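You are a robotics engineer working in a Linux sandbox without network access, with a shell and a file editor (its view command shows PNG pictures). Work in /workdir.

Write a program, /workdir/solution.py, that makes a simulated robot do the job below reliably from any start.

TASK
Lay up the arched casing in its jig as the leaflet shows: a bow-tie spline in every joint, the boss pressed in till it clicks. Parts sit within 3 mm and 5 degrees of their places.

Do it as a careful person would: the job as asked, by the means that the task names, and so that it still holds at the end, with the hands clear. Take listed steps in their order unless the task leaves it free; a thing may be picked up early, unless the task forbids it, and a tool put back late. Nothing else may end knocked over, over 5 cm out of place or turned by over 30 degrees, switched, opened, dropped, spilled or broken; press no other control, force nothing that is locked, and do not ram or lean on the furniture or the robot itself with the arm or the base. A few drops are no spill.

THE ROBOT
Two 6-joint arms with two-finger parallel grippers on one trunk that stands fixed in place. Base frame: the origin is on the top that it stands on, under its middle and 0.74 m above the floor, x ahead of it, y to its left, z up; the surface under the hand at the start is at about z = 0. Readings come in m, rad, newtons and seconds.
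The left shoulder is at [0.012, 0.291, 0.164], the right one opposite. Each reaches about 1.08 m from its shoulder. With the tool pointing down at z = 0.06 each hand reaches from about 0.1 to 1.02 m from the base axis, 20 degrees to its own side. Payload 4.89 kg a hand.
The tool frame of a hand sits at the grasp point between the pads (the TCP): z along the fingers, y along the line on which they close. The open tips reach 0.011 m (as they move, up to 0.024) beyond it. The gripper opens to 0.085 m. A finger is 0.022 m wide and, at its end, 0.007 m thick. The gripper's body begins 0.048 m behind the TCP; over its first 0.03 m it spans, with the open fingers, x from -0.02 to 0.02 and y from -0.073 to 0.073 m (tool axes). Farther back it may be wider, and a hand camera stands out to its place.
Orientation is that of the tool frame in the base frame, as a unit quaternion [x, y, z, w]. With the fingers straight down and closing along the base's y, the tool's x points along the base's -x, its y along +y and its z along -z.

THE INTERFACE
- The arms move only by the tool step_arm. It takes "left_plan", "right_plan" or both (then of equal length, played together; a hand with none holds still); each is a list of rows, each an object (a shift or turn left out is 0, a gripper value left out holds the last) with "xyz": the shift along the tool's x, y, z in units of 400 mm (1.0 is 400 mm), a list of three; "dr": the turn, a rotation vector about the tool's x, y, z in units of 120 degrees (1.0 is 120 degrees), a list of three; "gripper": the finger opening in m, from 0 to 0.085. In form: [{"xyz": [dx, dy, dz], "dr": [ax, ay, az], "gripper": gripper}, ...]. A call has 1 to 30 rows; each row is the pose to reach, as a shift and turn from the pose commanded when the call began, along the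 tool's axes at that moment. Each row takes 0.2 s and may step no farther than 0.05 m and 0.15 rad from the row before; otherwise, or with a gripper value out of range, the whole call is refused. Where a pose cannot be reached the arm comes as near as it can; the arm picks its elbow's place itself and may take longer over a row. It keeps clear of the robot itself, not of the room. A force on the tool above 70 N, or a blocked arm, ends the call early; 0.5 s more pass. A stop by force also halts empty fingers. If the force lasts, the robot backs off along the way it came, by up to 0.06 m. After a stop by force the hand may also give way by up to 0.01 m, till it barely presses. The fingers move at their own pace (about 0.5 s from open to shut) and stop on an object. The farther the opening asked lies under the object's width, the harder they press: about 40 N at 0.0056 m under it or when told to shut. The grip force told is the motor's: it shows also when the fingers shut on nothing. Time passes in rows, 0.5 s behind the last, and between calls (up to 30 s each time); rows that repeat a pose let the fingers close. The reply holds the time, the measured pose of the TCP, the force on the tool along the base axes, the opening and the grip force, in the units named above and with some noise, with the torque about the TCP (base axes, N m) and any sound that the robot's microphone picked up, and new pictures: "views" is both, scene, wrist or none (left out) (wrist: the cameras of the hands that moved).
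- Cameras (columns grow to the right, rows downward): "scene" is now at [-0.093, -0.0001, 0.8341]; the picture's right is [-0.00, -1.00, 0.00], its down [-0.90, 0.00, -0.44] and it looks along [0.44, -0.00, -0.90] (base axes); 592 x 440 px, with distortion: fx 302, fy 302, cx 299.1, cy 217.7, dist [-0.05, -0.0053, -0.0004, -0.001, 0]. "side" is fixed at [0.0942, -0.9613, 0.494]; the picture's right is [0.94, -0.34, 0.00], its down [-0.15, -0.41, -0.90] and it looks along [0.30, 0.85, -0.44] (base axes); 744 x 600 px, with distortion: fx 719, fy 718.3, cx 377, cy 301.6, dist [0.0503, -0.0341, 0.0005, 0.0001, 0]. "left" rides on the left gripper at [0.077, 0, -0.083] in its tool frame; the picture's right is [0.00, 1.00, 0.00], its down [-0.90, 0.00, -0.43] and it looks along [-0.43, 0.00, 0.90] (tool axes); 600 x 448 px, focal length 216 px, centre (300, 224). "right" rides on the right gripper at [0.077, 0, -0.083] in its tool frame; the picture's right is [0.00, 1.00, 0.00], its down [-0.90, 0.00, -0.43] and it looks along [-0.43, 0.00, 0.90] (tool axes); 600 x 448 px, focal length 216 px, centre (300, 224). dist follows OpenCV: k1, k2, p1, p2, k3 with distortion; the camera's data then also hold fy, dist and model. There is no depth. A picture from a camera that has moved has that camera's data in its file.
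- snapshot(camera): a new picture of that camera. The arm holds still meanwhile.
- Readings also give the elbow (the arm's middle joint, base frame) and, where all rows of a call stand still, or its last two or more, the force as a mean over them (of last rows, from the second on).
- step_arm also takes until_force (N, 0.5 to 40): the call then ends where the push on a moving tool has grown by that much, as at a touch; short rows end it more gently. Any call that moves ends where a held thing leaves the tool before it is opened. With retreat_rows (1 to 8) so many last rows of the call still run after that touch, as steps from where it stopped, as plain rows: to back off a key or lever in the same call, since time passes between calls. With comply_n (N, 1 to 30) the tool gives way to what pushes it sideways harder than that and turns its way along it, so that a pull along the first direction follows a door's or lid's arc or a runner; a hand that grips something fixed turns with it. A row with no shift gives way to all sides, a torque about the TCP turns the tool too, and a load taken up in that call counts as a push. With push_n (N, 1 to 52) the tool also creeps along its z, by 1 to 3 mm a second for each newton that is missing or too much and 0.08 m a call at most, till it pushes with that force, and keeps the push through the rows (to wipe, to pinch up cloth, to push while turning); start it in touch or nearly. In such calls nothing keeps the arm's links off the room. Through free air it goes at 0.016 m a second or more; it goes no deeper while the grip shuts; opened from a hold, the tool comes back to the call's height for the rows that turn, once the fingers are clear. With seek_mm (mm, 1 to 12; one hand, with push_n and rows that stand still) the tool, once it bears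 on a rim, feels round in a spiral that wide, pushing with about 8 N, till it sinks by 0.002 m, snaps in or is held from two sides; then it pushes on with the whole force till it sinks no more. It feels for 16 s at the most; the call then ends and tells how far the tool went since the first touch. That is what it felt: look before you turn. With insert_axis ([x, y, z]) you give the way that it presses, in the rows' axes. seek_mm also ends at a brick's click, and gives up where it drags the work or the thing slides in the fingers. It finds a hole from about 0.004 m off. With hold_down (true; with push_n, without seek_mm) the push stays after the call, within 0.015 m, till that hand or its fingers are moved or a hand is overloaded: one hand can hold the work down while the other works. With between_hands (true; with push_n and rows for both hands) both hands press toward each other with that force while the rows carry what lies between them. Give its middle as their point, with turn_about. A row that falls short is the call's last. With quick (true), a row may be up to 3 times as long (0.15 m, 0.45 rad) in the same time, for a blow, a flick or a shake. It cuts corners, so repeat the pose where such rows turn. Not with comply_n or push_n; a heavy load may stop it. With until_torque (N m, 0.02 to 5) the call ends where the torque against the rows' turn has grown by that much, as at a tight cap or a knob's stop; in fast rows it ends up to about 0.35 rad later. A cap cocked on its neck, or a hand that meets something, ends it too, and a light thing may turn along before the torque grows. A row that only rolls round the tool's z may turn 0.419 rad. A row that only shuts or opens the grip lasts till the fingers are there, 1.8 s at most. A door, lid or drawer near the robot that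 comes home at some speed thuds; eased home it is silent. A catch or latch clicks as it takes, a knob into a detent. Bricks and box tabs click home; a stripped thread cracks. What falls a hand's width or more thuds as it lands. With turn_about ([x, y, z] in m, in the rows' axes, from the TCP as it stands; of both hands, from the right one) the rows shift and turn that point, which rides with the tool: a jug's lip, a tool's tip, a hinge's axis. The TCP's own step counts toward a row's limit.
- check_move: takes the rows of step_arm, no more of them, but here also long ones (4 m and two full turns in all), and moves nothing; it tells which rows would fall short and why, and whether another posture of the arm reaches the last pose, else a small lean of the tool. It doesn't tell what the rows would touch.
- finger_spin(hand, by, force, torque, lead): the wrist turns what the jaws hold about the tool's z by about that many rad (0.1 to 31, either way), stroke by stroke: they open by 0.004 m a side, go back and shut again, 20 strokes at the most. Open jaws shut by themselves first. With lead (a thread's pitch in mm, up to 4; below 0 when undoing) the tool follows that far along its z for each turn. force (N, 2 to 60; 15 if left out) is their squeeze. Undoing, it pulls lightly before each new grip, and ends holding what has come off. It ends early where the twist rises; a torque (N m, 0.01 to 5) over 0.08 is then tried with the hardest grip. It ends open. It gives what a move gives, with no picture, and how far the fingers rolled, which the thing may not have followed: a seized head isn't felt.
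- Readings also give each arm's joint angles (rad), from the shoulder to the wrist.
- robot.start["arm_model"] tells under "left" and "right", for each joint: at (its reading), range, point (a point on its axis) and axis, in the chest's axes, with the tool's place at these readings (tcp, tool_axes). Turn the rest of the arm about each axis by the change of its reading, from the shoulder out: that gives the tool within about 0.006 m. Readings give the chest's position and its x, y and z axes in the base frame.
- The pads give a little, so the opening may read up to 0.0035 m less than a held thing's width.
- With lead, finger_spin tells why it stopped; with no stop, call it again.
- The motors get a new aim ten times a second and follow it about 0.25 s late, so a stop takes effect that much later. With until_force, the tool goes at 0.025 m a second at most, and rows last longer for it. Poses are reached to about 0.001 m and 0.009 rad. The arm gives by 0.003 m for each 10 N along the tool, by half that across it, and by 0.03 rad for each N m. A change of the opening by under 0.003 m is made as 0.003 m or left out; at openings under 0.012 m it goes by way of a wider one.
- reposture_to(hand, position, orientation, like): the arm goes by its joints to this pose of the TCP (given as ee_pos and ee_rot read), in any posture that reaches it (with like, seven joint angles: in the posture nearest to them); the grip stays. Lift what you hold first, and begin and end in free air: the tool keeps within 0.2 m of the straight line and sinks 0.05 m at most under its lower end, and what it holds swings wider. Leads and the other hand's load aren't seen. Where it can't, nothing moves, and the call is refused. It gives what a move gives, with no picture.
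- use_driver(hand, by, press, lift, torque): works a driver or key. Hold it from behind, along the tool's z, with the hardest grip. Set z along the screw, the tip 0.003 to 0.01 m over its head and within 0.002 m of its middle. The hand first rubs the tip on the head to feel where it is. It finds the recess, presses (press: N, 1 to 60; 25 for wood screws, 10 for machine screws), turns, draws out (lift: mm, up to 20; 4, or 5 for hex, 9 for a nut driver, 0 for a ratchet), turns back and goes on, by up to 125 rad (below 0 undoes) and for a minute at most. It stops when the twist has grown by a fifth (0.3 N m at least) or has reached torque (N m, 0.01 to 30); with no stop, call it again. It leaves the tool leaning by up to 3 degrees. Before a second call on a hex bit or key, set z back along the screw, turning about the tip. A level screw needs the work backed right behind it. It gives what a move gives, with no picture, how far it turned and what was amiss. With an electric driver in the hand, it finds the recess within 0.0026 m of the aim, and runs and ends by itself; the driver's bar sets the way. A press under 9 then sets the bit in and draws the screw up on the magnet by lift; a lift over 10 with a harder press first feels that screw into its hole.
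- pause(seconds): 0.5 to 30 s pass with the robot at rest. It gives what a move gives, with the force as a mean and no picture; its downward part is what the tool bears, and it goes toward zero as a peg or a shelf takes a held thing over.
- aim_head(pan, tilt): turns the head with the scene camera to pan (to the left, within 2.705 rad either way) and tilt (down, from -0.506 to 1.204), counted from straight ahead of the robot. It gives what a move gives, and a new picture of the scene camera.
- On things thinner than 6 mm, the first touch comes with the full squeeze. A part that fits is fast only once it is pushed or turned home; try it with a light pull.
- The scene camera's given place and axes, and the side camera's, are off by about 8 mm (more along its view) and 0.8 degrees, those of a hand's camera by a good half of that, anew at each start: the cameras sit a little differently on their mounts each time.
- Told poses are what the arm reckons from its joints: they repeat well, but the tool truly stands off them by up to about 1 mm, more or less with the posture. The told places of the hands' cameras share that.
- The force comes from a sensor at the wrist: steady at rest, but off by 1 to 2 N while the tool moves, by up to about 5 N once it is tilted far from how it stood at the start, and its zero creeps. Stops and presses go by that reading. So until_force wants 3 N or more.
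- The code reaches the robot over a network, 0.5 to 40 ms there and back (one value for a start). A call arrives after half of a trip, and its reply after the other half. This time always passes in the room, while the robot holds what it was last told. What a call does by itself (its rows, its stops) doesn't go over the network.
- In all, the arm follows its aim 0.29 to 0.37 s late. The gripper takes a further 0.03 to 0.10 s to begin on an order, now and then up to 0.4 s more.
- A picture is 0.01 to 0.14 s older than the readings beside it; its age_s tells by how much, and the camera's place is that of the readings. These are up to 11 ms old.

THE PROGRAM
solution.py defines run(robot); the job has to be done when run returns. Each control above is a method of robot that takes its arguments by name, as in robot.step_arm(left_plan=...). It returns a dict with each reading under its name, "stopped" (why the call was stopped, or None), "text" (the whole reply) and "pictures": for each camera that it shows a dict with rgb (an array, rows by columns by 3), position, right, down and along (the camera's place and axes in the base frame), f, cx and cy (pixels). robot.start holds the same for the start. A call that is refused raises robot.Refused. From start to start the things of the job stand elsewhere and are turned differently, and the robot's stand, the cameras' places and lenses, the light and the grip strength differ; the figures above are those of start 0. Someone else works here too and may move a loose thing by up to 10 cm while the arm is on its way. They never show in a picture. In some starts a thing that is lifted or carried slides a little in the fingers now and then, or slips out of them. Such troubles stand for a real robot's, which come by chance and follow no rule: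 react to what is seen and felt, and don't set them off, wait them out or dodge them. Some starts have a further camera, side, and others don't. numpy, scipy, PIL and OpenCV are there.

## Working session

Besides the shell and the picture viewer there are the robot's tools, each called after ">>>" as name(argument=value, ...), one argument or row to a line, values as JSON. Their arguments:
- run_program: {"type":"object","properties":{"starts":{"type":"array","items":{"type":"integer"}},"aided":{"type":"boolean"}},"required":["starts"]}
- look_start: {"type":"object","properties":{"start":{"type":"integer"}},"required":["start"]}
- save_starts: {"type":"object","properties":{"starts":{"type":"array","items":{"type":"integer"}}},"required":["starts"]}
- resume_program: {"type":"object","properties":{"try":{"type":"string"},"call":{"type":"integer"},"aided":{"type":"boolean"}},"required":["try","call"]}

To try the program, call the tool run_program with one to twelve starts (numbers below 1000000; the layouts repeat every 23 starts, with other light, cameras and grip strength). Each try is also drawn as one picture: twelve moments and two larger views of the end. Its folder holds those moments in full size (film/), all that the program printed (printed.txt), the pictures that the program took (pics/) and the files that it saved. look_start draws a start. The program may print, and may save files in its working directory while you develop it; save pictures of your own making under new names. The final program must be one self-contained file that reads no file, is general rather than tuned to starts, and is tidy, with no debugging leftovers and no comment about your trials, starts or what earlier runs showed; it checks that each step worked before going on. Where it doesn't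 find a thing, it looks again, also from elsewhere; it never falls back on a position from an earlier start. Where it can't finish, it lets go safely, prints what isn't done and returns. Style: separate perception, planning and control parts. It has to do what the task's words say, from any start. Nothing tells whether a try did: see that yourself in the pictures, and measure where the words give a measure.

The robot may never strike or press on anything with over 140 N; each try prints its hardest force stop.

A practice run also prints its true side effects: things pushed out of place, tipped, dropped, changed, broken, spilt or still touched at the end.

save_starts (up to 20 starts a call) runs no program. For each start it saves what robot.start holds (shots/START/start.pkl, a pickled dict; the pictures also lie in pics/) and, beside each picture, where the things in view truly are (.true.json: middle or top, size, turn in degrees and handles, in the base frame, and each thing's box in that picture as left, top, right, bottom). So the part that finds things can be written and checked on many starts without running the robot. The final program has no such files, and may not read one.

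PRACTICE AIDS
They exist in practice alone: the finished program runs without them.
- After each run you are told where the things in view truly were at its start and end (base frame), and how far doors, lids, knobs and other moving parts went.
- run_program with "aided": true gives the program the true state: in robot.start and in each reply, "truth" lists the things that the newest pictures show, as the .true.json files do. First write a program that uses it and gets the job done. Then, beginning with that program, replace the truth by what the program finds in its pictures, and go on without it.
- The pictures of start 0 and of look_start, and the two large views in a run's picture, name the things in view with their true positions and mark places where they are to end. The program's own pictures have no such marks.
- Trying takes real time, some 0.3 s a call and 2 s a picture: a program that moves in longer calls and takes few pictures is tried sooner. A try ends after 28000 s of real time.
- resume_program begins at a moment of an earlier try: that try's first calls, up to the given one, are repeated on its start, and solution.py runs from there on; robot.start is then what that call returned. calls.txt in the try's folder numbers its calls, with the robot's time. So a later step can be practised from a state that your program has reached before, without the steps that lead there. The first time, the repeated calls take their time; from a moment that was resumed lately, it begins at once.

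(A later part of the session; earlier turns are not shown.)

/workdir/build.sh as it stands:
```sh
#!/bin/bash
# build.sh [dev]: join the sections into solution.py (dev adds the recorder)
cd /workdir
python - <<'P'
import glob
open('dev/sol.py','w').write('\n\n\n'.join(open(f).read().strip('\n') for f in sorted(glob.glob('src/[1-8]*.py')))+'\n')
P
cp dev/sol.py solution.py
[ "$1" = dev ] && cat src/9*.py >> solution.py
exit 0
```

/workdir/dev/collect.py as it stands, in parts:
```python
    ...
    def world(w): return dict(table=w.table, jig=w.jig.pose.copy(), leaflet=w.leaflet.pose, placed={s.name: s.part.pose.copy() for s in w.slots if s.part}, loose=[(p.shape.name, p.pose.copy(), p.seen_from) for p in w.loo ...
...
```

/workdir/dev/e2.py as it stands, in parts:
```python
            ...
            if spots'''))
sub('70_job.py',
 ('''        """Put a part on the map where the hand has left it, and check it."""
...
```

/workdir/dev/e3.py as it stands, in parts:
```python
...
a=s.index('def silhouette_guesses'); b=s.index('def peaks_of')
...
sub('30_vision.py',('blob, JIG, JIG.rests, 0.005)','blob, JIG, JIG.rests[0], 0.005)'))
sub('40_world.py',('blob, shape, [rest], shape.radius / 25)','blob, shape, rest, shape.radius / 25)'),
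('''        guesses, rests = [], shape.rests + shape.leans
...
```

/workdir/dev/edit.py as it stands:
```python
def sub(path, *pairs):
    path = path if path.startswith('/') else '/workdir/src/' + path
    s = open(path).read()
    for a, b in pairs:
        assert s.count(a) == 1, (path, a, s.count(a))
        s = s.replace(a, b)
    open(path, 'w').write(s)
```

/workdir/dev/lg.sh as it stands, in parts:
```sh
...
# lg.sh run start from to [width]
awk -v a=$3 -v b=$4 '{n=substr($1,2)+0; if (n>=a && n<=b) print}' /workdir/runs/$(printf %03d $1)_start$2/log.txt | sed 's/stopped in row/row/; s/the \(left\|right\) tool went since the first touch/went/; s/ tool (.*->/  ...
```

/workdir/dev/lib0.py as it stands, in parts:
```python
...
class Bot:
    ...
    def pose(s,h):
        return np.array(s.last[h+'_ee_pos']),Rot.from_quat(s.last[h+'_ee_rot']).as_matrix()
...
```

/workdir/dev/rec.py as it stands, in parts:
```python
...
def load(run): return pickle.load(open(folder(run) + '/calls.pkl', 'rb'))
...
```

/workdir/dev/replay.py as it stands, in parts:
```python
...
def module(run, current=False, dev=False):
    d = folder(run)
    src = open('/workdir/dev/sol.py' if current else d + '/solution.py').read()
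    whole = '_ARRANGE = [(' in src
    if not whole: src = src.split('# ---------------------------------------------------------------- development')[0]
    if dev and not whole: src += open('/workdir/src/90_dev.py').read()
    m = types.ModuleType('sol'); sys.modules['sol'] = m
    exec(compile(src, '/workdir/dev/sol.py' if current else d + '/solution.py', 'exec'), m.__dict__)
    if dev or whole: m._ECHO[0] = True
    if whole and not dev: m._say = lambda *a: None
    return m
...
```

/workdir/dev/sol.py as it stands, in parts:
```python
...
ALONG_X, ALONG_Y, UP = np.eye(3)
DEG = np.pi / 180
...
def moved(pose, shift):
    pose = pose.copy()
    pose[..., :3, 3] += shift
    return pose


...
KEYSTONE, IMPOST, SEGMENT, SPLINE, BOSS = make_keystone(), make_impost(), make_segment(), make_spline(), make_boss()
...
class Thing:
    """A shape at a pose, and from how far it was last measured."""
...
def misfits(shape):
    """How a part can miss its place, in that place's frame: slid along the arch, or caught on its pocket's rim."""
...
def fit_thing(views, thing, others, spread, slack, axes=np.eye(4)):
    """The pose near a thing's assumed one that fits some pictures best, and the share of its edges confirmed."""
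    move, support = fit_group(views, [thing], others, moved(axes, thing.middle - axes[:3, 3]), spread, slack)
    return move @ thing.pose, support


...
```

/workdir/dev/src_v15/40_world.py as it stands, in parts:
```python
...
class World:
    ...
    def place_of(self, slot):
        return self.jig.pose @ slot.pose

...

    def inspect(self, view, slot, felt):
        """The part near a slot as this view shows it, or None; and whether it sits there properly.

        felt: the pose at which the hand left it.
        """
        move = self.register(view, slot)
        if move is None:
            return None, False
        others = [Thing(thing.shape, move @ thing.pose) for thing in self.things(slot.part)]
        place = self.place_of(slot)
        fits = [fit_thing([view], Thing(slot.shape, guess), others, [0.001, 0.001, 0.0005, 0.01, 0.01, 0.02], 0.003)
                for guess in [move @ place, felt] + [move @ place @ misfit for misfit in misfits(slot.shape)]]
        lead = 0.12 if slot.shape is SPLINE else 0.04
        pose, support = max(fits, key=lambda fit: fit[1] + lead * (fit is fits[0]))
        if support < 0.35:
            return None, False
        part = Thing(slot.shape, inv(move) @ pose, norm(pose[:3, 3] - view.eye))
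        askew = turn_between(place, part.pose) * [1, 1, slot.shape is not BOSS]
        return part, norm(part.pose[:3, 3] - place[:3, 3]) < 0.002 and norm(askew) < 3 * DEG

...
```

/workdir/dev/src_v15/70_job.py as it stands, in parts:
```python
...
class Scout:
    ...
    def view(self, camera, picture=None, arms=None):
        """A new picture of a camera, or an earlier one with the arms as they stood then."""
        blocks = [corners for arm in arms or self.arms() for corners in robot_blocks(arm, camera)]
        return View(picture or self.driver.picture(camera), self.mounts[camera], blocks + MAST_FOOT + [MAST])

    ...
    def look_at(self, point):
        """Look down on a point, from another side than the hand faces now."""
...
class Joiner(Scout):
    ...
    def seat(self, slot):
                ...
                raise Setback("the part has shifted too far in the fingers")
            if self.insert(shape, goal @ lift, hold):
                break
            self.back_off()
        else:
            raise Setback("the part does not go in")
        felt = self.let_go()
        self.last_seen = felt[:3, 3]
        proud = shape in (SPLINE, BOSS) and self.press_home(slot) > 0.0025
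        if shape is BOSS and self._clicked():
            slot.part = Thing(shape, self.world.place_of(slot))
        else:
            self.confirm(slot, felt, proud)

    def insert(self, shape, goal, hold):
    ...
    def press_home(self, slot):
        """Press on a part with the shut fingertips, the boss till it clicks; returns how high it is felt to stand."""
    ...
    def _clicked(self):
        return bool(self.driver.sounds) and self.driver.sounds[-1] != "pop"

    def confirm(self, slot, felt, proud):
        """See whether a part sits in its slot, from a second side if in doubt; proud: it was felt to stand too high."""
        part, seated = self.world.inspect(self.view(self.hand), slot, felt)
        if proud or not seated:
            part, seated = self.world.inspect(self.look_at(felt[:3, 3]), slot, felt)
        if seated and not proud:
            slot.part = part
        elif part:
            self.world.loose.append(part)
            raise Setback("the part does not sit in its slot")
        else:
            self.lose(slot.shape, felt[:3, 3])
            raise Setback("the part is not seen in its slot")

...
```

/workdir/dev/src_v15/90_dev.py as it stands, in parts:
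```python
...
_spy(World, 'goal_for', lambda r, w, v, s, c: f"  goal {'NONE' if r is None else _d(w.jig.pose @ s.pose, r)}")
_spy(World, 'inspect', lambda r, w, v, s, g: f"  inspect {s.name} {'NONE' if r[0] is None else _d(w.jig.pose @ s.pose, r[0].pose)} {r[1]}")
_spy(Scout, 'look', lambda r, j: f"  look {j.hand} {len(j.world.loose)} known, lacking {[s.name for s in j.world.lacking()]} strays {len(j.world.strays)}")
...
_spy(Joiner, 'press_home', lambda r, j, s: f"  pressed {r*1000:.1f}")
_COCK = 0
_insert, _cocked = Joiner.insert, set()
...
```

```bash
cd /workdir; cat src/50_plan.py
```

```text
# ======================================================================================================
# Planning: free space, paths, viewpoints, and ways to pick a part up and put it down
# ======================================================================================================

PARKED = np.array([-2.85, 0.36, 0.32, 0.0, np.pi / 2, 0.0])
ROBOT_MARGIN = 0.04
STANDOFF = 0.06
RELEASE = 0.003
FASTEST = 0.049
LONGEST_DRAG = 0.13
TILTS = np.array([0, 10, -10, 20, -20, 30, -30, 38, -38, 45, -45, 52, -52, 60, -60]) * DEG
OWN_PAIRS = np.array([(a, b) for a in range(4, 12) for b in range(3)] + [(8, 3), (9, 3)]).T
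MAST_LINK, MAST_RADIUS = np.array([[-0.08, 0, 0.1], [-0.13, 0, 0.85]]), 0.04


def segment_distance(a, b):
    """Least distances between line segments, given as arrays that end in (2 ends, 3 coordinates)."""
    u, v, w = a[..., 1, :] - a[..., 0, :], b[..., 1, :] - b[..., 0, :], a[..., 0, :] - b[..., 0, :]
    uu, uv, vv, uw, vw = ((p * q).sum(-1) for p, q in ((u, u), (u, v), (v, v), (u, w), (v, w)))
    s = np.clip((uv * vw - vv * uw) / np.maximum(uu * vv - uv ** 2, 1e-12), 0, 1)
    t = np.clip((uv * s + vw) / np.maximum(vv, 1e-12), 0, 1)
    s = np.clip((uv * t - uw) / np.maximum(uu, 1e-12), 0, 1)
    return norm(w + s[..., None] * u - t[..., None] * v, axis=-1)


def surface_points(corners, spacing):
    """Points spread over the faces of an eight-cornered block."""
    ticks = [np.linspace(0, 1, int(side / spacing) + 2) for side in np.ptp(corners, 0)]
    shares = np.array(list(itertools.product(*ticks)))
    shares = shares[((shares == 0) | (shares == 1)).any(1)]
    return np.abs(shares[:, None] - box((1, 1, 1), (0, 0, 0))).prod(2) @ corners


@functools.lru_cache(maxsize=None)
def gripper_points(gap, spacing):
    """Points on the gripper: close-set on the fingers, sparser and with a margin on the rest."""
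    blocks = gripper_blocks(gap)
    return np.vstack([surface_points(corners, spacing) for corners in blocks[:2]]
                     + [surface_points(box(corners.min(0) - 0.003, corners.max(0) + 0.003), 3 * spacing)
                        for corners in blocks[2:]])


class HeightMap:
    """How high things stand over each cell of the table and its surroundings."""
    CORNER, EXTENT = np.array([-0.6, -1.1]), np.array([1.7, 2.2])

    def __init__(self, cell, heights=None):
        self.cell = cell
        self.heights = np.zeros((self.EXTENT / cell).astype(int)[::-1], np.float32) if heights is None else heights

    def add(self, corners, margin=0.0):
        """Enter a convex block, grown by a margin."""
        outline = (corners[:, None, :2] + arc(margin, 0, 2 * np.pi, 8)).reshape(-1, 2)
        cells = (outline - self.CORNER) / self.cell
        left, top = np.maximum(cells.min(0).astype(int) - 1, 0)
        right, bottom = np.maximum(cells.max(0).astype(int) + 2, 0)
        region = self.heights[top:bottom, left:right]
        if region.size:
            patch = np.zeros_like(region)
            fill(patch, cells - (left, top), float(corners[:, 2].max() + margin))
            np.maximum(region, patch, out=region)

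    def widened(self, margin, least):
        """A coarser map that keeps a margin from everything, and a least height."""
        factor = round(0.005 / self.cell)
        heights = cv2.dilate(self.heights, np.ones((factor, factor), np.uint8))[::factor, ::factor]
        disc = cv2.getStructuringElement(cv2.MORPH_ELLIPSE, (2 * round(margin / 0.005) + 1,) * 2)
        return HeightMap(0.005, np.maximum(cv2.dilate(heights, disc) + 0.7 * margin, least))

    def clears(self, points):
        """For each batch of points, whether all of them are above the map."""
        cells = np.nan_to_num((points[..., :2] - self.CORNER) / self.cell + 0.5).astype(int)
        cells = np.clip(cells, 0, np.array(self.heights.shape[::-1]) - 1)
        return (points[..., 2] > self.heights[cells[..., 1], cells[..., 0]] + 0.001).all(-1)


def sampled(hand, stops):
    """Postures through the stops, two to a row of the controller; None if some are out of reach."""
    postures = [stops[0][None]]
    for a, b in zip(stops, stops[1:]):
        arm = Arm(hand, np.linspace(a, b, 13))
        if not arm.reachable[1:].all():
            return None
        steps = inv(arm.tools[:-1]) @ arm.tools[1:]
        turns = np.arccos(np.clip((np.trace(steps, axis1=1, axis2=2) - 2) / 2, -1, 1))
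        rows = np.ceil(12 * max(norm(steps[:, :3, 3], axis=1).max() / 0.045, turns.max() / 0.135,
                                np.abs(np.diff(arm.joints, axis=0)).max() / 0.2, 1e-3))
        postures.append(np.linspace(a, b, 2 * int(rows) + 1)[1:])
    return np.vstack(postures)


class Space:
    """Where one arm may go while the other is parked.

    target: a part that the fingers may come close to; away: a part to leave out because it is carried.
    Its maps: tight for the fingers at work, wide for the hand on its way, for_links for the arm.
    """

    def __init__(self, world, hand, target=None, away=None):
        self.hand = hand
        self.other = Arm(HANDS[hand == "right"], PARKED)
        self.tight = HeightMap(0.001)
        self.tight.heights += 0.12
        open_ground = world.table + 0.08 * unit(world.table - world.table.mean(0))
        fill(self.tight.heights, (open_ground - HeightMap.CORNER) / 0.001, 0.0)
        # Furniture may overhang the table behind the leaflet, so the arms keep out of there.
        self.tight.add(box((world.leaflet.corners[:, 0].max() + 0.05, -1.1, 0), (1.1, 1.1, 0.6)))
        for thing in world.things(away):
            margin = 0.003 if thing in world.loose and thing is not target else 0.001 * (thing is world.jig)
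            for corners in thing.blocks:
                self.tight.add(corners, margin)
        for corners in world.strays:
            self.tight.add(corners)
        for corners in MAST_FOOT + [block(arm_foot(h)[:2] + arc(0.076, 0, 2 * np.pi, 16), 0, 0.06) for h in HANDS]:
            self.tight.add(corners, 0.005)
        depth, height = LEAFLET.corners[1, 1:]
        for low, high in itertools.pairwise(np.linspace(0, 1, 21) ** 2):
            step = box((LEAFLET.low[0], low * depth, 0), (*LEAFLET.high[:2], high * height))
            self.tight.add(apply(world.leaflet.pose, step), 0.003 + 0.01 * low)
        self.wide, self.for_links = self.tight.widened(0.02, 0.036), self.tight.widened(0.065, 0.05)

    def robot_room(self, arm):
        """By how much each posture keeps more than the controller's margin from the robot itself."""
        a, b = OWN_PAIRS
        own = segment_distance(arm.links[:, a], arm.links[:, b]) - Arm.RADII[a] - Arm.RADII[b]
        fixed, radii = np.vstack([self.other.links[0, :4], MAST_LINK[None]]), np.r_[Arm.RADII[:4], MAST_RADIUS]
        foreign = segment_distance(arm.links[:, 2:, None], fixed) - Arm.RADII[2:, None] - radii
        return np.minimum(own.min(1), foreign.min((1, 2))) - ROBOT_MARGIN

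    def room(self, postures, gap, roomy=False, load=None):
        """The room to the robot itself at each posture; -1 if out of reach or too near something else."""
        arm = Arm(self.hand, postures, gap)
        room = np.where(arm.reachable, self.robot_room(arm), -1)
        links = arm.links[:, 2:7, :1] + np.linspace(0.25, 1, 6)[:, None] * np.diff(arm.links[:, 2:7], axis=2)
        room[~self.for_links.clears(links.reshape(len(room), -1, 3) - 0.035 * UP)] = -1
        points = gripper_points(round(gap, 4), 0.012 if roomy else 0.004)
        points = points if load is None else np.vstack([points, load])
        left = np.flatnonzero(room > -0.02)
        room[left[~(self.wide if roomy else self.tight).clears(apply(arm.tools[left], points))]] = -1
        return room

    def room_along(self, tools, gap):
        """The least room on the straight ways out from some tool poses."""
        room, ways = np.ones(len(tools)), way_out(tools)
        for share in (0, 1, 0.15, 0.35, 0.65):
            left = np.flatnonzero(room > -0.02)
            if len(left):
                postures = posture_for(self.hand, moved(tools[left], share * STANDOFF * ways[left]))
                room[left] = np.minimum(room[left], self.room(postures, gap))
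        return room

    def path(self, start, end, gap, load=None):
        """Tool poses that lead from one posture to another, by the simplest free way; None if there is none."""
        ends = Arm(self.hand, [start, end], gap)
        allowed = min(0.0, self.robot_room(ends).min() - 0.003)
        marker = 0.1 * ALONG_X[None]
        for stops in self._detours(start, end):
            postures = sampled(self.hand, [start, *stops, end])
            if postures is None:
                continue
            tools = Arm(self.hand, postures).tools
            # Close to either end the hand may be among the things; in between it keeps well away from them.
            near = (norm(apply(tools, marker) - apply(ends.tools, marker)[:, 0], axis=2) < 0.07).any(1)
            if near.all() or (self.room(postures[~near], gap, True, load) > 0.004).all():
                if (self.room(postures[near][1:], gap, False, load) > allowed).all():
                    return list(tools[2::2])
        return None

    @staticmethod
    def _detours(start, end):
        """Lists of postures to pass between two others: none, then over the top, then scattered ones."""
        def lifted(posture, height, reach=None):
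            return np.r_[posture[0], reach or posture[1], max(posture[2], height), posture[3:]]

        yield []
        for height in (0.11, 0.15, 0.22, 0.3, 0.4):
            over_start, over_end = lifted(start, height), lifted(end, height)
            yield [over_start, over_end]
            for reach in (0.36, 0.5):
                drawn_in = [lifted(start, height, reach), lifted(end, height, reach)]
                yield drawn_in
                yield [over_start, *drawn_in, over_end]
        random = np.random.default_rng(0)
        for spread in np.linspace(0.3, 1.2, 120):
            scale = spread * np.array([0.3, 0.1, 0.1, 0.4, 0.4, 0.3])
            yield [posture + scale * (random.normal(size=6) + [0, 0, 1.2, 0, 0, 0]) for posture in (start, end)]


def aimed(target, yaw, tilt, distance):
    """The tool pose whose camera sees a point from a distance, above the fingers in its picture."""
    tool = flat(yaw=yaw) @ rigid(turn=(0, np.pi + tilt, 0))
    sight = tool[:3, :3] @ [-np.sin(0.2), 0, np.cos(0.2)]
    return moved(tool, target - distance * sight - tool[:3, :3] @ CAMERA_IN_TOOL[:3, 3])


def viewpoints(space, targets, distances, tilts):
    """The free postures, and their tool poses, from which the hand's camera sees one of the targets."""
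    tools = np.array([aimed(target, yaw, tilt, distance) for target in targets for distance in distances
                      for tilt in tilts for yaw in np.arange(12) * np.pi / 6])
    postures = posture_for(space.hand, tools)
    free = space.room(postures, WIDEST, True) > 0.01
    return postures[free], tools[free]


def calibration_postures(space, jig):
    """Postures that show the jig from two distances, with the hand turned as many ways as it can be."""
    chosen = []
    targets = apply(jig.pose, np.array([[x, 0.06, JIG_TOP] for x in (-0.08, 0, 0.08)]))
    for k, roll in enumerate((-2.6, -1.3, 0.0, 1.3, 2.6)):
        postures, tools = viewpoints(space, targets, [(0.19, 0.29)[k % 2]], [0, -0.3])
        if len(postures):
            off_centre = norm(apply(tools, CAMERA_IN_TOOL[None, :3, 3])[:, 0, :2] - jig.middle[:2], axis=1)
            chosen.append(postures[np.argmin(np.abs(postures[:, 5] - roll) + 5 * off_centre)])
    return chosen


def search_views(space, world):
    """Postures for the next look for missing parts, best first, each with its worth and the spots it shows."""
    weights = world.doubt / world.doubt.sum()
    random = np.random.default_rng(len(world.loose))
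    targets = world.spots[random.choice(len(weights), 14, p=weights)]
    samples = world.spots[random.choice(len(weights), 250, p=weights)]
    postures, tools = viewpoints(space, targets, [0.3], [0, 0.5, -0.5])

    def shown(posture, tool, spots):
        camera = tool @ CAMERA_IN_TOOL
        right, down, along = apply(inv(camera), spots).T
        rays = np.stack([spots, np.broadcast_to(camera[:3, 3], spots.shape)], 1)
        links = np.vstack([Arm(space.hand, posture).links[0, :3], space.other.links[0, :3]])
        framed = (np.abs(right) < 1.15 * along) & (np.abs(down + 0.35 * along) < 0.45 * along)
        return framed & in_good_sight(camera[:3, 3], spots) & (segment_distance(rays[:, None], links) > 0.1).all(1)

    worth = np.array([shown(posture, tool, samples).mean() for posture, tool in zip(postures, tools)])
    return [(worth[k], postures[k], shown(postures[k], tools[k], world.spots)) for k in np.argsort(-worth)[:5]]


def way_out(tools):
    """The direction in which the tool leaves a part: between straight up and back along itself, along its pads."""
    closing = tools[..., :3, 1]
    return unit(UP - closing[..., 2:] * closing - tools[..., :3, 2])


def squeeze_cost(room):
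    """How awkward it is that the arm has so little room to the robot itself."""
    return 400 * np.maximum(0.0, 0.008 - room)


def holds(part, end, floor, most_lean):
    """The ways to take a part so that the fingertips clear the ground now, and a floor once it has an end pose.

    Yields each grip with the tool's poses in the part's frame and their leans from the vertical.
    """
    lowest = part.corners[:, 2].min()
    for grip, clearance in itertools.product(part.shape.grips, (0.009, 0.003) if part.propped else (0.003,)):
        closing = grip.closing
        slopes = np.abs([pose[2, :3] @ closing for pose in (part.pose, end)])
        if slopes.max() > 0.65:
            continue
        grounds = [lowest + clearance, floor] + slopes * (grip.width / 2 + 0.007)
        down = unit(closing * (part.pose[2, :3] @ closing) - part.pose[2, :3])
        tools, leans = [], []
        for y, tilt in itertools.product((closing, -closing), TILTS):
            z = np.cos(tilt) * down + np.sin(tilt) * np.cross(y, down)
            x = np.cross(y, z)
            sink = [-pose[2, :3] @ z for pose in (part.pose, end)]
            if min(sink) < np.cos(most_lean):
                continue
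            depth = min((pose[2] @ np.r_[grip.centre, 1] - PAD_HALF_WIDTH * abs(pose[2, :3] @ x) - height) / rate
                        for pose, height, rate in zip((part.pose, end), grounds, sink))
            if depth > -0.0045:
                tools.append(np.vstack([np.c_[x, y, z, grip.centre + (min(depth, 0.01) - tip_reach(grip.width)) * z],
                                        [0, 0, 0, 1]]))
                leans.append(np.arccos(min(*sink, 1)))
        if tools:
            yield grip, np.array(tools), np.array(leans)


def presses(space, point, leans):
    """The tool poses, with their costs and cheapest first, that put the shut fingertips on a point from above."""
    yaws, leans = np.array(list(itertools.product(np.arange(12) * np.pi / 6, leans))).T
    tools = np.array([flat(*point, yaw) @ rigid(turn=(0, np.pi + lean, 0))
                      @ flat(PAD_HALF_WIDTH * np.sign(lean), 0, -tip_reach(0)) for yaw, lean in zip(yaws, leans)])
    room = space.room_along(moved(tools, 0.003 * UP), 0)
    costs = 6 * np.abs(leans) + squeeze_cost(room)
    return [(costs[k], tools[k]) for k in np.argsort(costs) if room[k] > 0]


def free_spots(world, part):
    """Bare places on the table with room round them for a part and the fingers, with their costs, handiest first."""
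    spots = world.spots[world.bare]
    to_things = [footprint_distance(thing, spots) for thing in world.things(part) + [world.leaflet]]
    to_strays = [norm(spots - corners.mean(0) * [1, 1, 0], axis=1) - 0.03 for corners in world.strays]
    to_mast = norm(spots, axis=1) - 0.14
    to_edge = [cv2.pointPolygonTest(world.table, tuple(spot[:2]), True) for spot in spots]
    room = np.min([*to_things, *to_strays, to_mast, to_edge], 0) - part.shape.radius
    reach = np.min([norm(spots - arm_foot(hand), axis=1) for hand in HANDS], 0)
    way = norm(spots - part.middle * [1, 1, 0], axis=1)
    cost = 8 * way + 60 * np.maximum(0, 0.05 - room) + 20 * np.maximum(0, 0.33 - reach)
    usable = np.flatnonzero((room >= 0.015) & (reach >= 0.19) & (way >= 0.03))
    order = usable[np.argsort(cost[usable])]
    return spots[order], cost[order]


def spread_out(spots, costs, spacing, most):
    """The first few spots, with their costs, that keep a spacing from each other."""
    chosen = []
    while len(spots) and len(chosen) < most:
        chosen.append((spots[0], costs[0]))
        apart = norm(spots - spots[0], axis=1) > spacing
        spots, costs = spots[apart], costs[apart]
    return chosen


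# A way to move a part: the tool's pose in the part's frame, where the part goes, and the fingers' openings
# on it and before that. The kind is "seat" (into its slot), "shift" (to a free spot) or "drag" (fingers shut).
Carry = namedtuple("Carry", "cost kind hand hold goal width opening")


class Moves:
    """The ways in which one hand can move one part, each list cheapest first."""

    def __init__(self, world, hand, part):
        self.world, self.hand, self.part = world, hand, part
        self.without = Space(world, hand, away=part)
        self.beside = self.without if part.propped else Space(world, hand, target=part)

    def to_slot(self, slot):
        """The ways straight into a slot: with the fingertips low on the part, or higher where that is too tight."""
        if not self.part.upright:
            return []
        place = self.world.place_of(slot)
        goal = moved(place, slot.shape.proud * UP)
        goals = [(goal @ flat(yaw=turn), 0) for turn in slot.shape.turns]
        low, high = (place[2, 3] + slot.shape.sunk + above for above in (0.0025, 0.0055))
        return (self._ending_at(self._picks("seat", goal, low, 40 * DEG), goals)
                or [carry._replace(cost=carry.cost + 8)
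                    for carry in self._ending_at(self._picks("seat", goal, high, 40 * DEG), goals)])

    def to_table(self, held=None):
        """The ways to a free spot, where the part ends no more tilted than it is; held: the carry under way, if any."""
        part, found = self.part, []
        heading = np.arctan2(part.pose[1, 0], part.pose[0, 0])
        spots = spread_out(*free_spots(self.world, part), 0.05, 14)
        for rest in part.shape.rests + part.shape.topples:
            if spots and tilt_of(rest) < tilt_of(part.pose) + 40 * DEG:
                goals = [(flat(*spot, heading + turn) @ rest, cost + 0.3 * abs(turn) + 15 * tilt_of(rest))
                         for spot, cost in spots for turn in np.arange(-5, 7) * np.pi / 6]
                found += self._ending_at([held] if held else self._picks("shift", rest, 0.003, 62 * DEG)[:8], goals)
        return sorted(found, key=lambda carry: carry.cost)

    def by_dragging(self):
        """The ways to slide the part to a free spot, for when the fingers cannot get round it."""
        part = self.part
        if part.propped or not part.upright:
            return []
        spots, costs = free_spots(self.world, part)
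        shifts = spots - part.middle * [1, 1, 0]
        shares = np.linspace(0.1, 1, 10)[:, None]
        swept = part.corners + 0.002 * UP + shares[..., None] * shifts[:, None, None]
        free = (norm(shifts, axis=1) < LONGEST_DRAG) & self.without.tight.clears(swept).all(1)
        found = []
        for cost, tool in presses(self.beside, part.crown, np.arange(-4, 5) * 0.2)[:12]:
            hold = inv(part.pose) @ moved(tool, 0.003 * UP)
            for shift, spot_cost in spread_out(shifts[free], costs[free], 0.03, 6):
                tools = moved(np.tile(tool, (11, 1, 1)), np.vstack([[0], shares]) * shift - 0.001 * UP)
                if min(self.without.room(posture_for(self.hand, tools), 0).min(),
                       self.without.room_along(tools[-1:], 0)[0]) > 0:
                    found.append(Carry(cost + spot_cost + 2, "drag", self.hand, hold, moved(part.pose, shift), 0, 0))
        return sorted(found, key=lambda carry: carry.cost)

    def has_room(self, carry):
        """Whether the fingers can come in round the part, and then shut on it, without touching anything else."""
        return self._pick_room((self.part.pose @ carry.hold)[None], carry.width, carry.opening)[0] > -0.002

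    def _pick_room(self, tools, width, opening):
        room = self.beside.room_along(tools, opening)
        if (room > -0.002).any():
            room = np.minimum(room, self.without.room(posture_for(self.hand, tools), width))
        return room

    def _picks(self, kind, end, floor, most_lean):
        """The holds that the arm can reach, as carries without a goal yet."""
        found = []
        for grip, tools, leans in holds(self.part, end, floor, most_lean):
            for spare, penalty in ((0.013, 0), (0.006, 1)):
                opening = min(grip.width + spare, WIDEST)
                room = self._pick_room(self.part.pose @ tools, grip.width, opening)
                costs = grip.cost + penalty + 6 * leans + squeeze_cost(room)
                found += [Carry(costs[k], kind, self.hand, tools[k], None, grip.width, opening)
                          for k in np.flatnonzero(room > 0)]
                tools, leans = tools[room <= 0], leans[room <= 0]
        return sorted(found, key=lambda carry: carry.cost)

    def _ending_at(self, picks, goals):
        """The carries that take these holds to these goals, which come with their costs."""
        found = []
        for carry in picks:
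            tools = np.array([goal for goal, _ in goals]) @ carry.hold
            room = self.without.room_along(tools, carry.width + RELEASE)
            stretch = np.maximum(0, norm(tools[:, :3, 3] - arm_foot(self.hand), axis=1) - 0.7)
            costs = carry.cost + squeeze_cost(room) + 10 * stretch
            found += [carry._replace(cost=costs[k] + goals[k][1], goal=goals[k][0]) for k in np.flatnonzero(room > 0)]
        return sorted(found, key=lambda carry: carry.cost)


def alike(a, b):
    return norm(a[:3, 3] - b[:3, 3]) < 0.006 and norm(turn_between(a, b)) < 4 * DEG


def settled_hold(before, planned):
    """The hold after the fingers have shut: they centre and square the part, but do not move it along the pads."""
    slip = inv(planned) @ before
    return planned @ rigid(slip[:3, 3] * [1, 0, 1], turn_between(np.eye(4), slip) * [0, 1, 0])
```

```bash
cd /workdir/dev; cat edit.py; python - <<'E'
from edit import sub
sub('40_world.py',
('''    def inspect(self, view, slot, felt):
        """The part near a slot as this view shows it, or None; and whether it sits there properly.

        felt: the pose at which the hand left it.
        """''','''    def inspect(self, view, slot, felt, proud=False):
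        """The part near a slot as this view shows it, or None; and whether it sits there properly.

        felt: the pose at which the hand left it; proud: it was felt to stand too high, which one view can miss.
        """'''),
('''        fits = [fit_thing([view], Thing(slot.shape, guess), others, [0.001, 0.001, 0.0005, 0.01, 0.01, 0.02], 0.003)
                for guess in [move @ place, felt] + [move @ place @ misfit for misfit in misfits(slot.shape)]]
        lead = 0.12 if slot.shape is SPLINE else 0.04
''','''        guesses = ([] if proud else [move @ place]) + [felt] + [move @ place @ off for off in misfits(slot.shape)]
        fits = [fit_thing([view], Thing(slot.shape, guess), others, [0.001, 0.001, 0.0005, 0.01, 0.01, 0.02], 0.003)
                for guess in guesses]
        lead = 0 if proud else 0.12 if slot.shape is SPLINE else 0.04
'''),
('''        return part, norm(part.pose[:3, 3] - place[:3, 3]) < 0.002 and norm(askew) < 3 * DEG''',
 '''        return part, not proud and norm(part.pose[:3, 3] - place[:3, 3]) < 0.002 and norm(askew) < 3 * DEG'''))
sub('70_job.py',
('''        proud = shape in (SPLINE, BOSS) and self.press_home(slot) > 0.0025
        if shape is BOSS and self._clicked():
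            slot.part = Thing(shape, self.world.place_of(slot))
        else:
            self.confirm(slot, felt, proud)
''','''        height = self.press_home(slot) if shape in (SPLINE, BOSS) else 0
        if shape is BOSS and self._clicked():
            slot.part = Thing(shape, self.world.place_of(slot))
        elif height > 0.003:
            self.confirm(slot, moved(felt, (self.world.place_of(slot)[2, 3] + height - felt[2, 3]) * UP), proud=True)
        else:
            self.confirm(slot, felt, proud=False)
'''),
('''        part, seated = self.world.inspect(self.view(self.hand), slot, felt)
        if proud or not seated:
            part, seated = self.world.inspect(self.look_at(felt[:3, 3]), slot, felt)
        if seated and not proud:
''','''        part, seated = self.world.inspect(self.view(self.hand), slot, felt, proud)
        if not (part if proud else seated):
            part, seated = self.world.inspect(self.look_at(felt[:3, 3]), slot, felt, proud)
        if seated:
'''))
sub('90_dev.py',("lambda r, w, v, s, g: f\"  inspect","lambda r, w, v, s, g, *p: f\"  inspect"))
E
cd ..; ./build.sh dev; sed -i 's/^_COCK = 0$/_COCK = 1/' solution.py; python -c "import ast;ast.parse(open('solution.py').read())"; awk 'length>120' dev/sol.py | wc -l
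```

```text
def sub(path, *pairs):
    path = path if path.startswith('/') else '/workdir/src/' + path
    s = open(path).read()
    for a, b in pairs:
        assert s.count(a) == 1, (path, a, s.count(a))
        s = s.replace(a, b)
    open(path, 'w').write(s)
0
```

>>> run_program(
  starts=[41,22,9,17],
  aided=true,
)

```text
start 41: the program ran to its end; ended at 663 s after 415 calls; force stops 0; side effects: none; picture: runs/022_start41/film.png
truly, at the start (base frame, m): tapered keystone middle [0.547, -0.431, 0.015], turned 137.0 degrees; reeded impost block middle [0.391, -0.643, 0.011], turned 174.0 degrees; reeded impost block middle [0.485, -0.597, 0.011], turned 4.0 degrees; curved casing segment middle [0.258, 0.189, 0.011], turned -58.0 degrees; curved casing segment middle [0.118, 0.177, 0.011], turned 43.0 degrees; curved casing segment middle [0.398, 0.158, 0.011], turned 0.0 degrees; curved casing segment middle [0.384, 0.349, 0.011], turned -61.0 degrees; bow-tie spline middle [0.142, -0.151, 0.012], turned -120.0 degrees; bow-tie spline middle [0.234, -0.476, 0.012], turned -131.0 degrees; bow-tie spline middle [0.285, -0.413, 0.012], turned 145.0 degrees; bow-tie spline middle [0.082, -0.229, 0.012], turned 136.0 degrees; bow-tie spline middle [0.391, -0.389, 0.012], turned 140.0 degrees; bow-tie spline middle [0.334, -0.503, 0.012], turned 152.0 degrees; round walnut boss middle [0.044, -0.567, 0.01], turned -7.0 degrees; leaflet middle [0.626, -0.023, 0.133], turned -88.0 degrees; glued panel middle [0.4, -0.98, 0.07], turned 0.0 degrees
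truly, at the end (base frame, m): tapered keystone middle [0.422, -0.129, 0.033], turned -90.0 degrees; reeded impost block middle [0.231, 0.024, 0.029], turned -90.0 degrees; reeded impost block middle [0.232, -0.284, 0.029], turned -90.0 degrees; curved casing segment middle [0.309, -0.271, 0.029], turned -159.0 degrees; curved casing segment middle [0.308, 0.011, 0.029], turned -20.0 degrees; curved casing segment middle [0.388, -0.203, 0.029], turned -119.0 degrees; curved casing segment middle [0.387, -0.056, 0.029], turned -60.0 degrees; bow-tie spline middle [0.256, -0.284, 0.042], turned 91.0 degrees; bow-tie spline middle [0.409, -0.105, 0.042], turned 9.0 degrees; bow-tie spline middle [0.255, 0.024, 0.042], turned 90.0 degrees; bow-tie spline middle [0.356, -0.012, 0.042], turned 50.0 degrees; bow-tie spline middle [0.357, -0.247, 0.042], turned -49.0 degrees; bow-tie spline middle [0.409, -0.154, 0.042], turned -8.0 degrees; round walnut boss middle [0.446, -0.129, 0.05], turned -119.0 degrees
The casing is laid up, and the boss is home.
415 calls 571 s real 49 s cpu #58 a part is not where it was; #211 the part does not sit in its slot; #258 the part does not sit in its slot; #332 the part does not sit in its slot

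start 22: the program ran to its end; ended at 748 s after 442 calls; force stops 0; side effects: none; picture: runs/022_start22/film.png
truly, at the start (base frame, m): tapered keystone middle [0.5, -0.176, 0.015], turned 61.0 degrees; reeded impost block middle [0.029, -0.299, 0.011], turned 60.0 degrees; reeded impost block middle [0.303, -0.373, 0.011], turned 105.0 degrees; curved casing segment middle [0.225, 0.417, 0.011], turned -89.0 degrees; curved casing segment middle [0.101, 0.606, 0.011], turned -160.0 degrees; curved casing segment middle [0.499, 0.399, 0.011], turned -17.0 degrees; curved casing segment middle [0.462, 0.553, 0.011], turned -91.0 degrees; bow-tie spline middle [-0.008, -0.164, 0.012], turned -34.0 degrees; bow-tie spline middle [0.077, 0.083, 0.012], turned -47.0 degrees; bow-tie spline middle [0.227, -0.165, 0.012], turned -72.0 degrees; bow-tie spline middle [0.099, -0.244, 0.012], turned -18.0 degrees; bow-tie spline middle [0.275, -0.285, 0.012], turned 121.0 degrees; bow-tie spline middle [0.295, -0.205, 0.012], turned 30.0 degrees; round walnut boss middle [0.407, -0.295, 0.01], turned -169.0 degrees; leaflet middle [0.58, 0.124, 0.133], turned -88.0 degrees
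truly, at the end (base frame, m): tapered keystone middle [0.372, 0.119, 0.033], turned -90.0 degrees; reeded impost block middle [0.182, 0.274, 0.029], turned -90.0 degrees; reeded impost block middle [0.182, -0.034, 0.029], turned -90.0 degrees; curved casing segment middle [0.258, 0.26, 0.029], turned -20.0 degrees; curved casing segment middle [0.337, 0.193, 0.029], turned -61.0 degrees; curved casing segment middle [0.337, 0.046, 0.029], turned -119.0 degrees; curved casing segment middle [0.258, -0.021, 0.029], turned -160.0 degrees; bow-tie spline middle [0.358, 0.143, 0.042], turned 9.0 degrees; bow-tie spline middle [0.305, 0.237, 0.042], turned -130.0 degrees; bow-tie spline middle [0.206, -0.034, 0.042], turned 90.0 degrees; bow-tie spline middle [0.206, 0.274, 0.042], turned -91.0 degrees; bow-tie spline middle [0.358, 0.095, 0.042], turned -9.0 degrees; bow-tie spline middle [0.306, 0.002, 0.042], turned -49.0 degrees; round walnut boss middle [0.395, 0.119, 0.05], turned 92.0 degrees
The casing is laid up, and the boss is home.
442 calls 671 s real 51 s cpu #238 the part does not sit in its slot; #283 the part does not sit in its slot; #356 the part does not sit in its slot

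start 9: the program ran to its end; ended at 671 s after 420 calls; force stops 0; side effects: none; picture: runs/022_start9/film.png
truly, at the start (base frame, m): tapered keystone middle [0.479, -0.235, 0.015], turned 75.0 degrees; reeded impost block middle [0.003, -0.26, 0.011], turned 164.0 degrees; reeded impost block middle [0.465, -0.372, 0.011], turned 69.0 degrees; curved casing segment middle [0.191, 0.374, 0.011], turned 70.0 degrees; curved casing segment middle [0.259, 0.5, 0.011], turned 173.0 degrees; curved casing segment middle [0.374, 0.333, 0.011], turned -1.0 degrees; curved casing segment middle [0.422, 0.526, 0.011], turned -99.0 degrees; bow-tie spline middle [0.151, 0.033, 0.012], turned 161.0 degrees; bow-tie spline middle [0.182, -0.208, 0.012], turned 148.0 degrees; bow-tie spline middle [0.09, -0.062, 0.012], turned -169.0 degrees; bow-tie spline middle [0.245, -0.292, 0.012], turned -118.0 degrees; bow-tie spline middle [0.104, -0.266, 0.012], turned 128.0 degrees; bow-tie spline middle [0.273, -0.22, 0.012], turned 51.0 degrees; round walnut boss middle [0.345, -0.261, 0.01], turned 95.0 degrees; leaflet middle [0.606, 0.059, 0.133], turned -89.0 degrees
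truly, at the end (base frame, m): tapered keystone middle [0.422, 0.071, 0.033], turned -90.0 degrees; reeded impost block middle [0.231, 0.224, 0.029], turned -90.0 degrees; reeded impost block middle [0.232, -0.084, 0.029], turned -90.0 degrees; curved casing segment middle [0.387, 0.144, 0.029], turned -60.0 degrees; curved casing segment middle [0.307, 0.211, 0.029], turned -20.0 degrees; curved casing segment middle [0.309, -0.07, 0.029], turned -160.0 degrees; curved casing segment middle [0.388, -0.003, 0.029], turned -119.0 degrees; bow-tie spline middle [0.256, -0.084, 0.042], turned -90.0 degrees; bow-tie spline middle [0.408, 0.046, 0.042], turned -9.0 degrees; bow-tie spline middle [0.408, 0.095, 0.042], turned 9.0 degrees; bow-tie spline middle [0.255, 0.224, 0.042], turned -90.0 degrees; bow-tie spline middle [0.356, 0.188, 0.042], turned 50.0 degrees; bow-tie spline middle [0.357, -0.047, 0.042], turned -50.0 degrees; round walnut boss middle [0.445, 0.071, 0.05], turned -6.0 degrees
The casing is laid up, and the boss is home.
420 calls 601 s real 58 s cpu #223 the part does not sit in its slot; #270 the part does not sit in its slot; #342 the part does not sit in its slot

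start 17: the program ran to its end; ended at 696 s after 414 calls; force stops 0; side effects: none; picture: runs/022_start17/film.png
truly, at the start (base frame, m): tapered keystone middle [0.351, -0.272, 0.015], turned 112.0 degrees; reeded impost block middle [0.351, -0.419, 0.011], turned 55.0 degrees; reeded impost block middle [0.553, -0.307, 0.011], turned -143.0 degrees; curved casing segment middle [0.113, 0.286, 0.011], turned -141.0 degrees; curved casing segment middle [0.216, 0.467, 0.011], turned 144.0 degrees; curved casing segment middle [0.322, 0.316, 0.011], turned 177.0 degrees; curved casing segment middle [0.398, 0.461, 0.011], turned 143.0 degrees; bow-tie spline middle [0.354, -0.353, 0.012], turned 81.0 degrees; bow-tie spline middle [0.475, -0.487, 0.012], turned 120.0 degrees; bow-tie spline middle [0.106, -0.253, 0.012], turned -180.0 degrees; bow-tie spline middle [0.206, -0.414, 0.012], turned 160.0 degrees; bow-tie spline middle [0.12, -0.146, 0.012], turned -124.0 degrees; bow-tie spline middle [0.447, -0.351, 0.012], turned 32.0 degrees; round walnut boss middle [0.057, -0.28, 0.01], turned -159.0 degrees; leaflet middle [0.625, 0.005, 0.133], turned -87.0 degrees
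truly, at the end (base frame, m): tapered keystone middle [0.422, 0.02, 0.033], turned -90.0 degrees; reeded impost block middle [0.231, 0.174, 0.029], turned -90.0 degrees; reeded impost block middle [0.232, -0.134, 0.029], turned -89.0 degrees; curved casing segment middle [0.387, 0.094, 0.029], turned -60.0 degrees; curved casing segment middle [0.307, 0.161, 0.029], turned -20.0 degrees; curved casing segment middle [0.308, -0.121, 0.029], turned -160.0 degrees; curved casing segment middle [0.387, -0.054, 0.029], turned -119.0 degrees; bow-tie spline middle [0.356, -0.097, 0.042], turned -49.0 degrees; bow-tie spline middle [0.255, 0.174, 0.042], turned 89.0 degrees; bow-tie spline middle [0.356, 0.138, 0.042], turned -130.0 degrees; bow-tie spline middle [0.408, 0.045, 0.042], turned -170.0 degrees; bow-tie spline middle [0.256, -0.134, 0.042], turned 90.0 degrees; bow-tie spline middle [0.408, -0.004, 0.042], turned -9.0 degrees; round walnut boss middle [0.445, 0.02, 0.05], turned 140.0 degrees
The casing is laid up, and the boss is home.
414 calls 613 s real 45 s cpu #235 the part does not sit in its slot; #332 the part does not sit in its slot
```

```bash
cd /workdir; rm -rf dev/src_v15; cp -r src dev/src_v15; for s in 41 22 9 17; do echo "--- $s"; grep -E "pressed|SETBACK|hold" runs/022_start$s/log.txt | sed 's/deg//' | awk '/pressed/{printf "%s ", $3} /SETBACK/{printf "[SB] "} END{print ""}'; done; ls shots | wc -l; ls shots/0 shots/0/pics | head -20
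```

```text
--- 41
[SB] 0.2 9.7 [SB] 0.1 9.6 [SB] 0.3 0.4 9.9 [SB] 0.5 0.4 0.4 
--- 22
0.5 9.7 [SB] 0.3 9.5 [SB] 0.4 0.4 10.0 [SB] 0.5 0.5 0.8 
--- 9
0.3 9.5 [SB] 0.5 9.5 [SB] 0.5 0.3 10.0 [SB] 0.4 0.4 0.4 
--- 17
0.3 9.9 [SB] 0.3 0.2 0.1 9.7 [SB] 0.3 0.3 0.3 
40
shots/0:
pics
start.pkl

shots/0/pics:
000_left.json
000_left.png
000_left.true.json
000_right.json
000_right.png
000_right.true.json
000_scene.json
000_scene.png
000_scene.true.json
000_side.json
000_side.png
000_side.true.json
```

```bash
cd /workdir/dev; cat rec.py | head -30; cat t_crop.py
```

```text
import pickle, cv2, numpy as np, glob
def folder(run):
    n, _, s = str(run).partition(':')
    return sorted(glob.glob(f'/workdir/runs/{int(n):03d}_' + (f'start{s}' if s else '*')))[0]
def load(run): return pickle.load(open(folder(run) + '/calls.pkl', 'rb'))
def unpack(rep):
    out = dict(rep)
    out['pictures'] = {c: dict(p, rgb=cv2.imdecode(p['rgb'], cv2.IMREAD_UNCHANGED)) for c, p in rep['pictures'].items()}
    return out
"""t_crop.py name x,y,z half zoom run#call ...: crops of stored pictures round a point."""
import sys; from rec import *
name,pt,half,zoom=sys.argv[1],np.array(eval(sys.argv[2])),int(sys.argv[3]),int(sys.argv[4]); ims=[]
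for a in sys.argv[5:]:
    run,k=a.rsplit('#',1)
    for c,p in unpack(load(run)[int(k)][2])['pictures'].items():
        d=pt-np.array(p['position']); q=np.array([d@p['right'],d@p['down']])/(d@p['along'])*p['f']+[p['cx'],p['cy']]
        im=cv2.getRectSubPix(p['rgb'],(2*half,2*half),tuple(map(float,q))); ims.append(cv2.resize(im,None,fx=zoom,fy=zoom,interpolation=cv2.INTER_CUBIC))
n=min(len(ims),4)
while len(ims)%n: ims.append(ims[0]*0)
cv2.imwrite(f'/workdir/view/{name}.png',np.vstack([np.hstack(ims[i:i+n]) for i in range(0,len(ims),n)])[...,::-1])
```

```bash
cd /workdir/dev; python - <<'E'
from rec import *
import numpy as np
# best close view of the leaflet in each of four runs, rectified
ims=[]
for run in ('22:41','22:22','22:9','22:17'):
    L=load(run); t=[t for t in L[0][2]['truth'] if 'leaflet' in t['name']][0]
    c=np.array(t['centre']); yaw=np.radians(t['yaw']); ex=np.array([np.cos(yaw),np.sin(yaw),0]); ey=np.array([-np.sin(yaw),np.cos(yaw),0])
    up=(0.177*ey+np.array([0,0,0.265])); o=c-0.0965*ey-np.array([0,0,c[2]])
    u,v=np.meshgrid(np.linspace(-0.22,0.22,640),np.linspace(1.03,-0.03,480)); P=o+u[...,None]*ex+v[...,None]*up
    best=None
    for n,kw,r in L:
        for cam,p in (r.get('pictures') or {}).items():
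            if cam=='side' or p.get('dist') is not None: continue
            d=P-np.array(p['position']); z=d@np.array(p['along']); q=np.stack([d@np.array(p['right']),d@np.array(p['down'])],-1)/z[...,None]*p['f']+[p['cx'],p['cy']]
            ok=((z>0)&(q[...,0]>0)&(q[...,0]<600)&(q[...,1]>0)&(q[...,1]<330)).mean()
            if ok>0.9:
                area=cv2.contourArea(np.float32([q[0,0],q[0,-1],q[-1,-1],q[-1,0]]))
                if best is None or area>best[0]: best=(area,p,q)
    if best is None: print(run,'none'); continue
    ims.append(cv2.remap(cv2.imdecode(best[1]['rgb'],-1),best[2].astype(np.float32),None,cv2.INTER_CUBIC))
while len(ims)<4: ims.append(np.zeros((480,640,3),np.uint8))
cv2.imwrite('/workdir/view/a.png',np.vstack([np.hstack(ims[:2]),np.hstack(ims[2:])])[...,::-1])
E
ls /workdir/view | head -50
```

```text
22:41 none
22:22 none
22:9 none
22:17 none
a.png
b.png
c.png
layouts.png
scenes.png
```

```bash
cd /workdir/dev; python - <<'E'
from rec import *
import numpy as np
ims=[]
for run in ('22:41','22:22','22:9','22:17'):
    L=load(run); t=[t for t in L[0][2]['truth'] if 'leaflet' in t['name']][0]
    c=np.array(t['centre']); yaw=np.radians(t['yaw']); ex=np.array([np.cos(yaw),np.sin(yaw),0]); ey=np.array([-np.sin(yaw),np.cos(yaw),0])
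    up=(0.177*ey+np.array([0,0,0.265])); o=c-0.0965*ey-np.array([0,0,c[2]])
    u,v=np.meshgrid(np.linspace(-0.22,0.22,640),np.linspace(1.03,-0.03,480)); P=o+u[...,None]*ex+v[...,None]*up
    best=None
    for n,kw,r in L[1:]:
        for cam,p in (r.get('pictures') or {}).items():
            if cam!='scene': continue
            d=P-np.array(p['position']); z=d@np.array(p['along']); q=np.stack([d@np.array(p['right']),d@np.array(p['down'])],-1)/z[...,None]*p['f']+[p['cx'],p['cy']]
            best=best or (0,p,q)
    ims.append(cv2.remap(cv2.imdecode(best[1]['rgb'],-1),best[2].astype(np.float32),None,cv2.INTER_CUBIC))
cv2.imwrite('/workdir/view/a.png',np.vstack([np.hstack(ims[:2]),np.hstack(ims[2:])])[...,::-1])
E
ls /workdir/runs | head -12; ls /workdir/pics | head
```

```text
002_start1
004_start0
005_start0
006_start0
007_start0
008_start0
009_start0
009_start1
009_start3
009_start4
010_start10
010_start11
```

View /workdir/view/a.png

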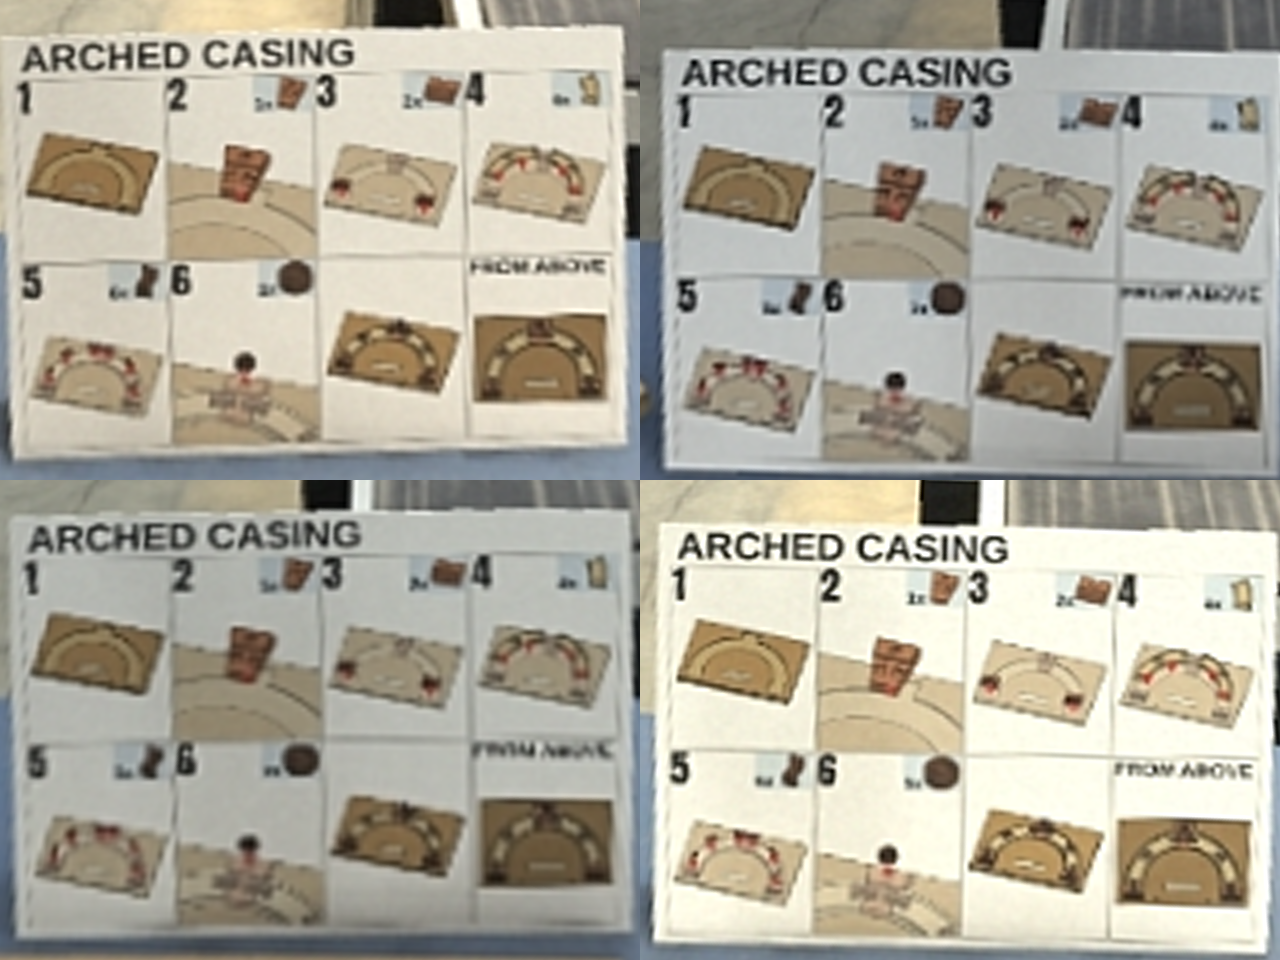

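```bash
cd /workdir; ./build.sh dev; grep -n "^_COCK\|^_SABOTAGE\|^_ARRANGE" solution.py
```

```text
2185:_SABOTAGE = 0
2250:_COCK = 0
2267:_ARRANGE = []
```

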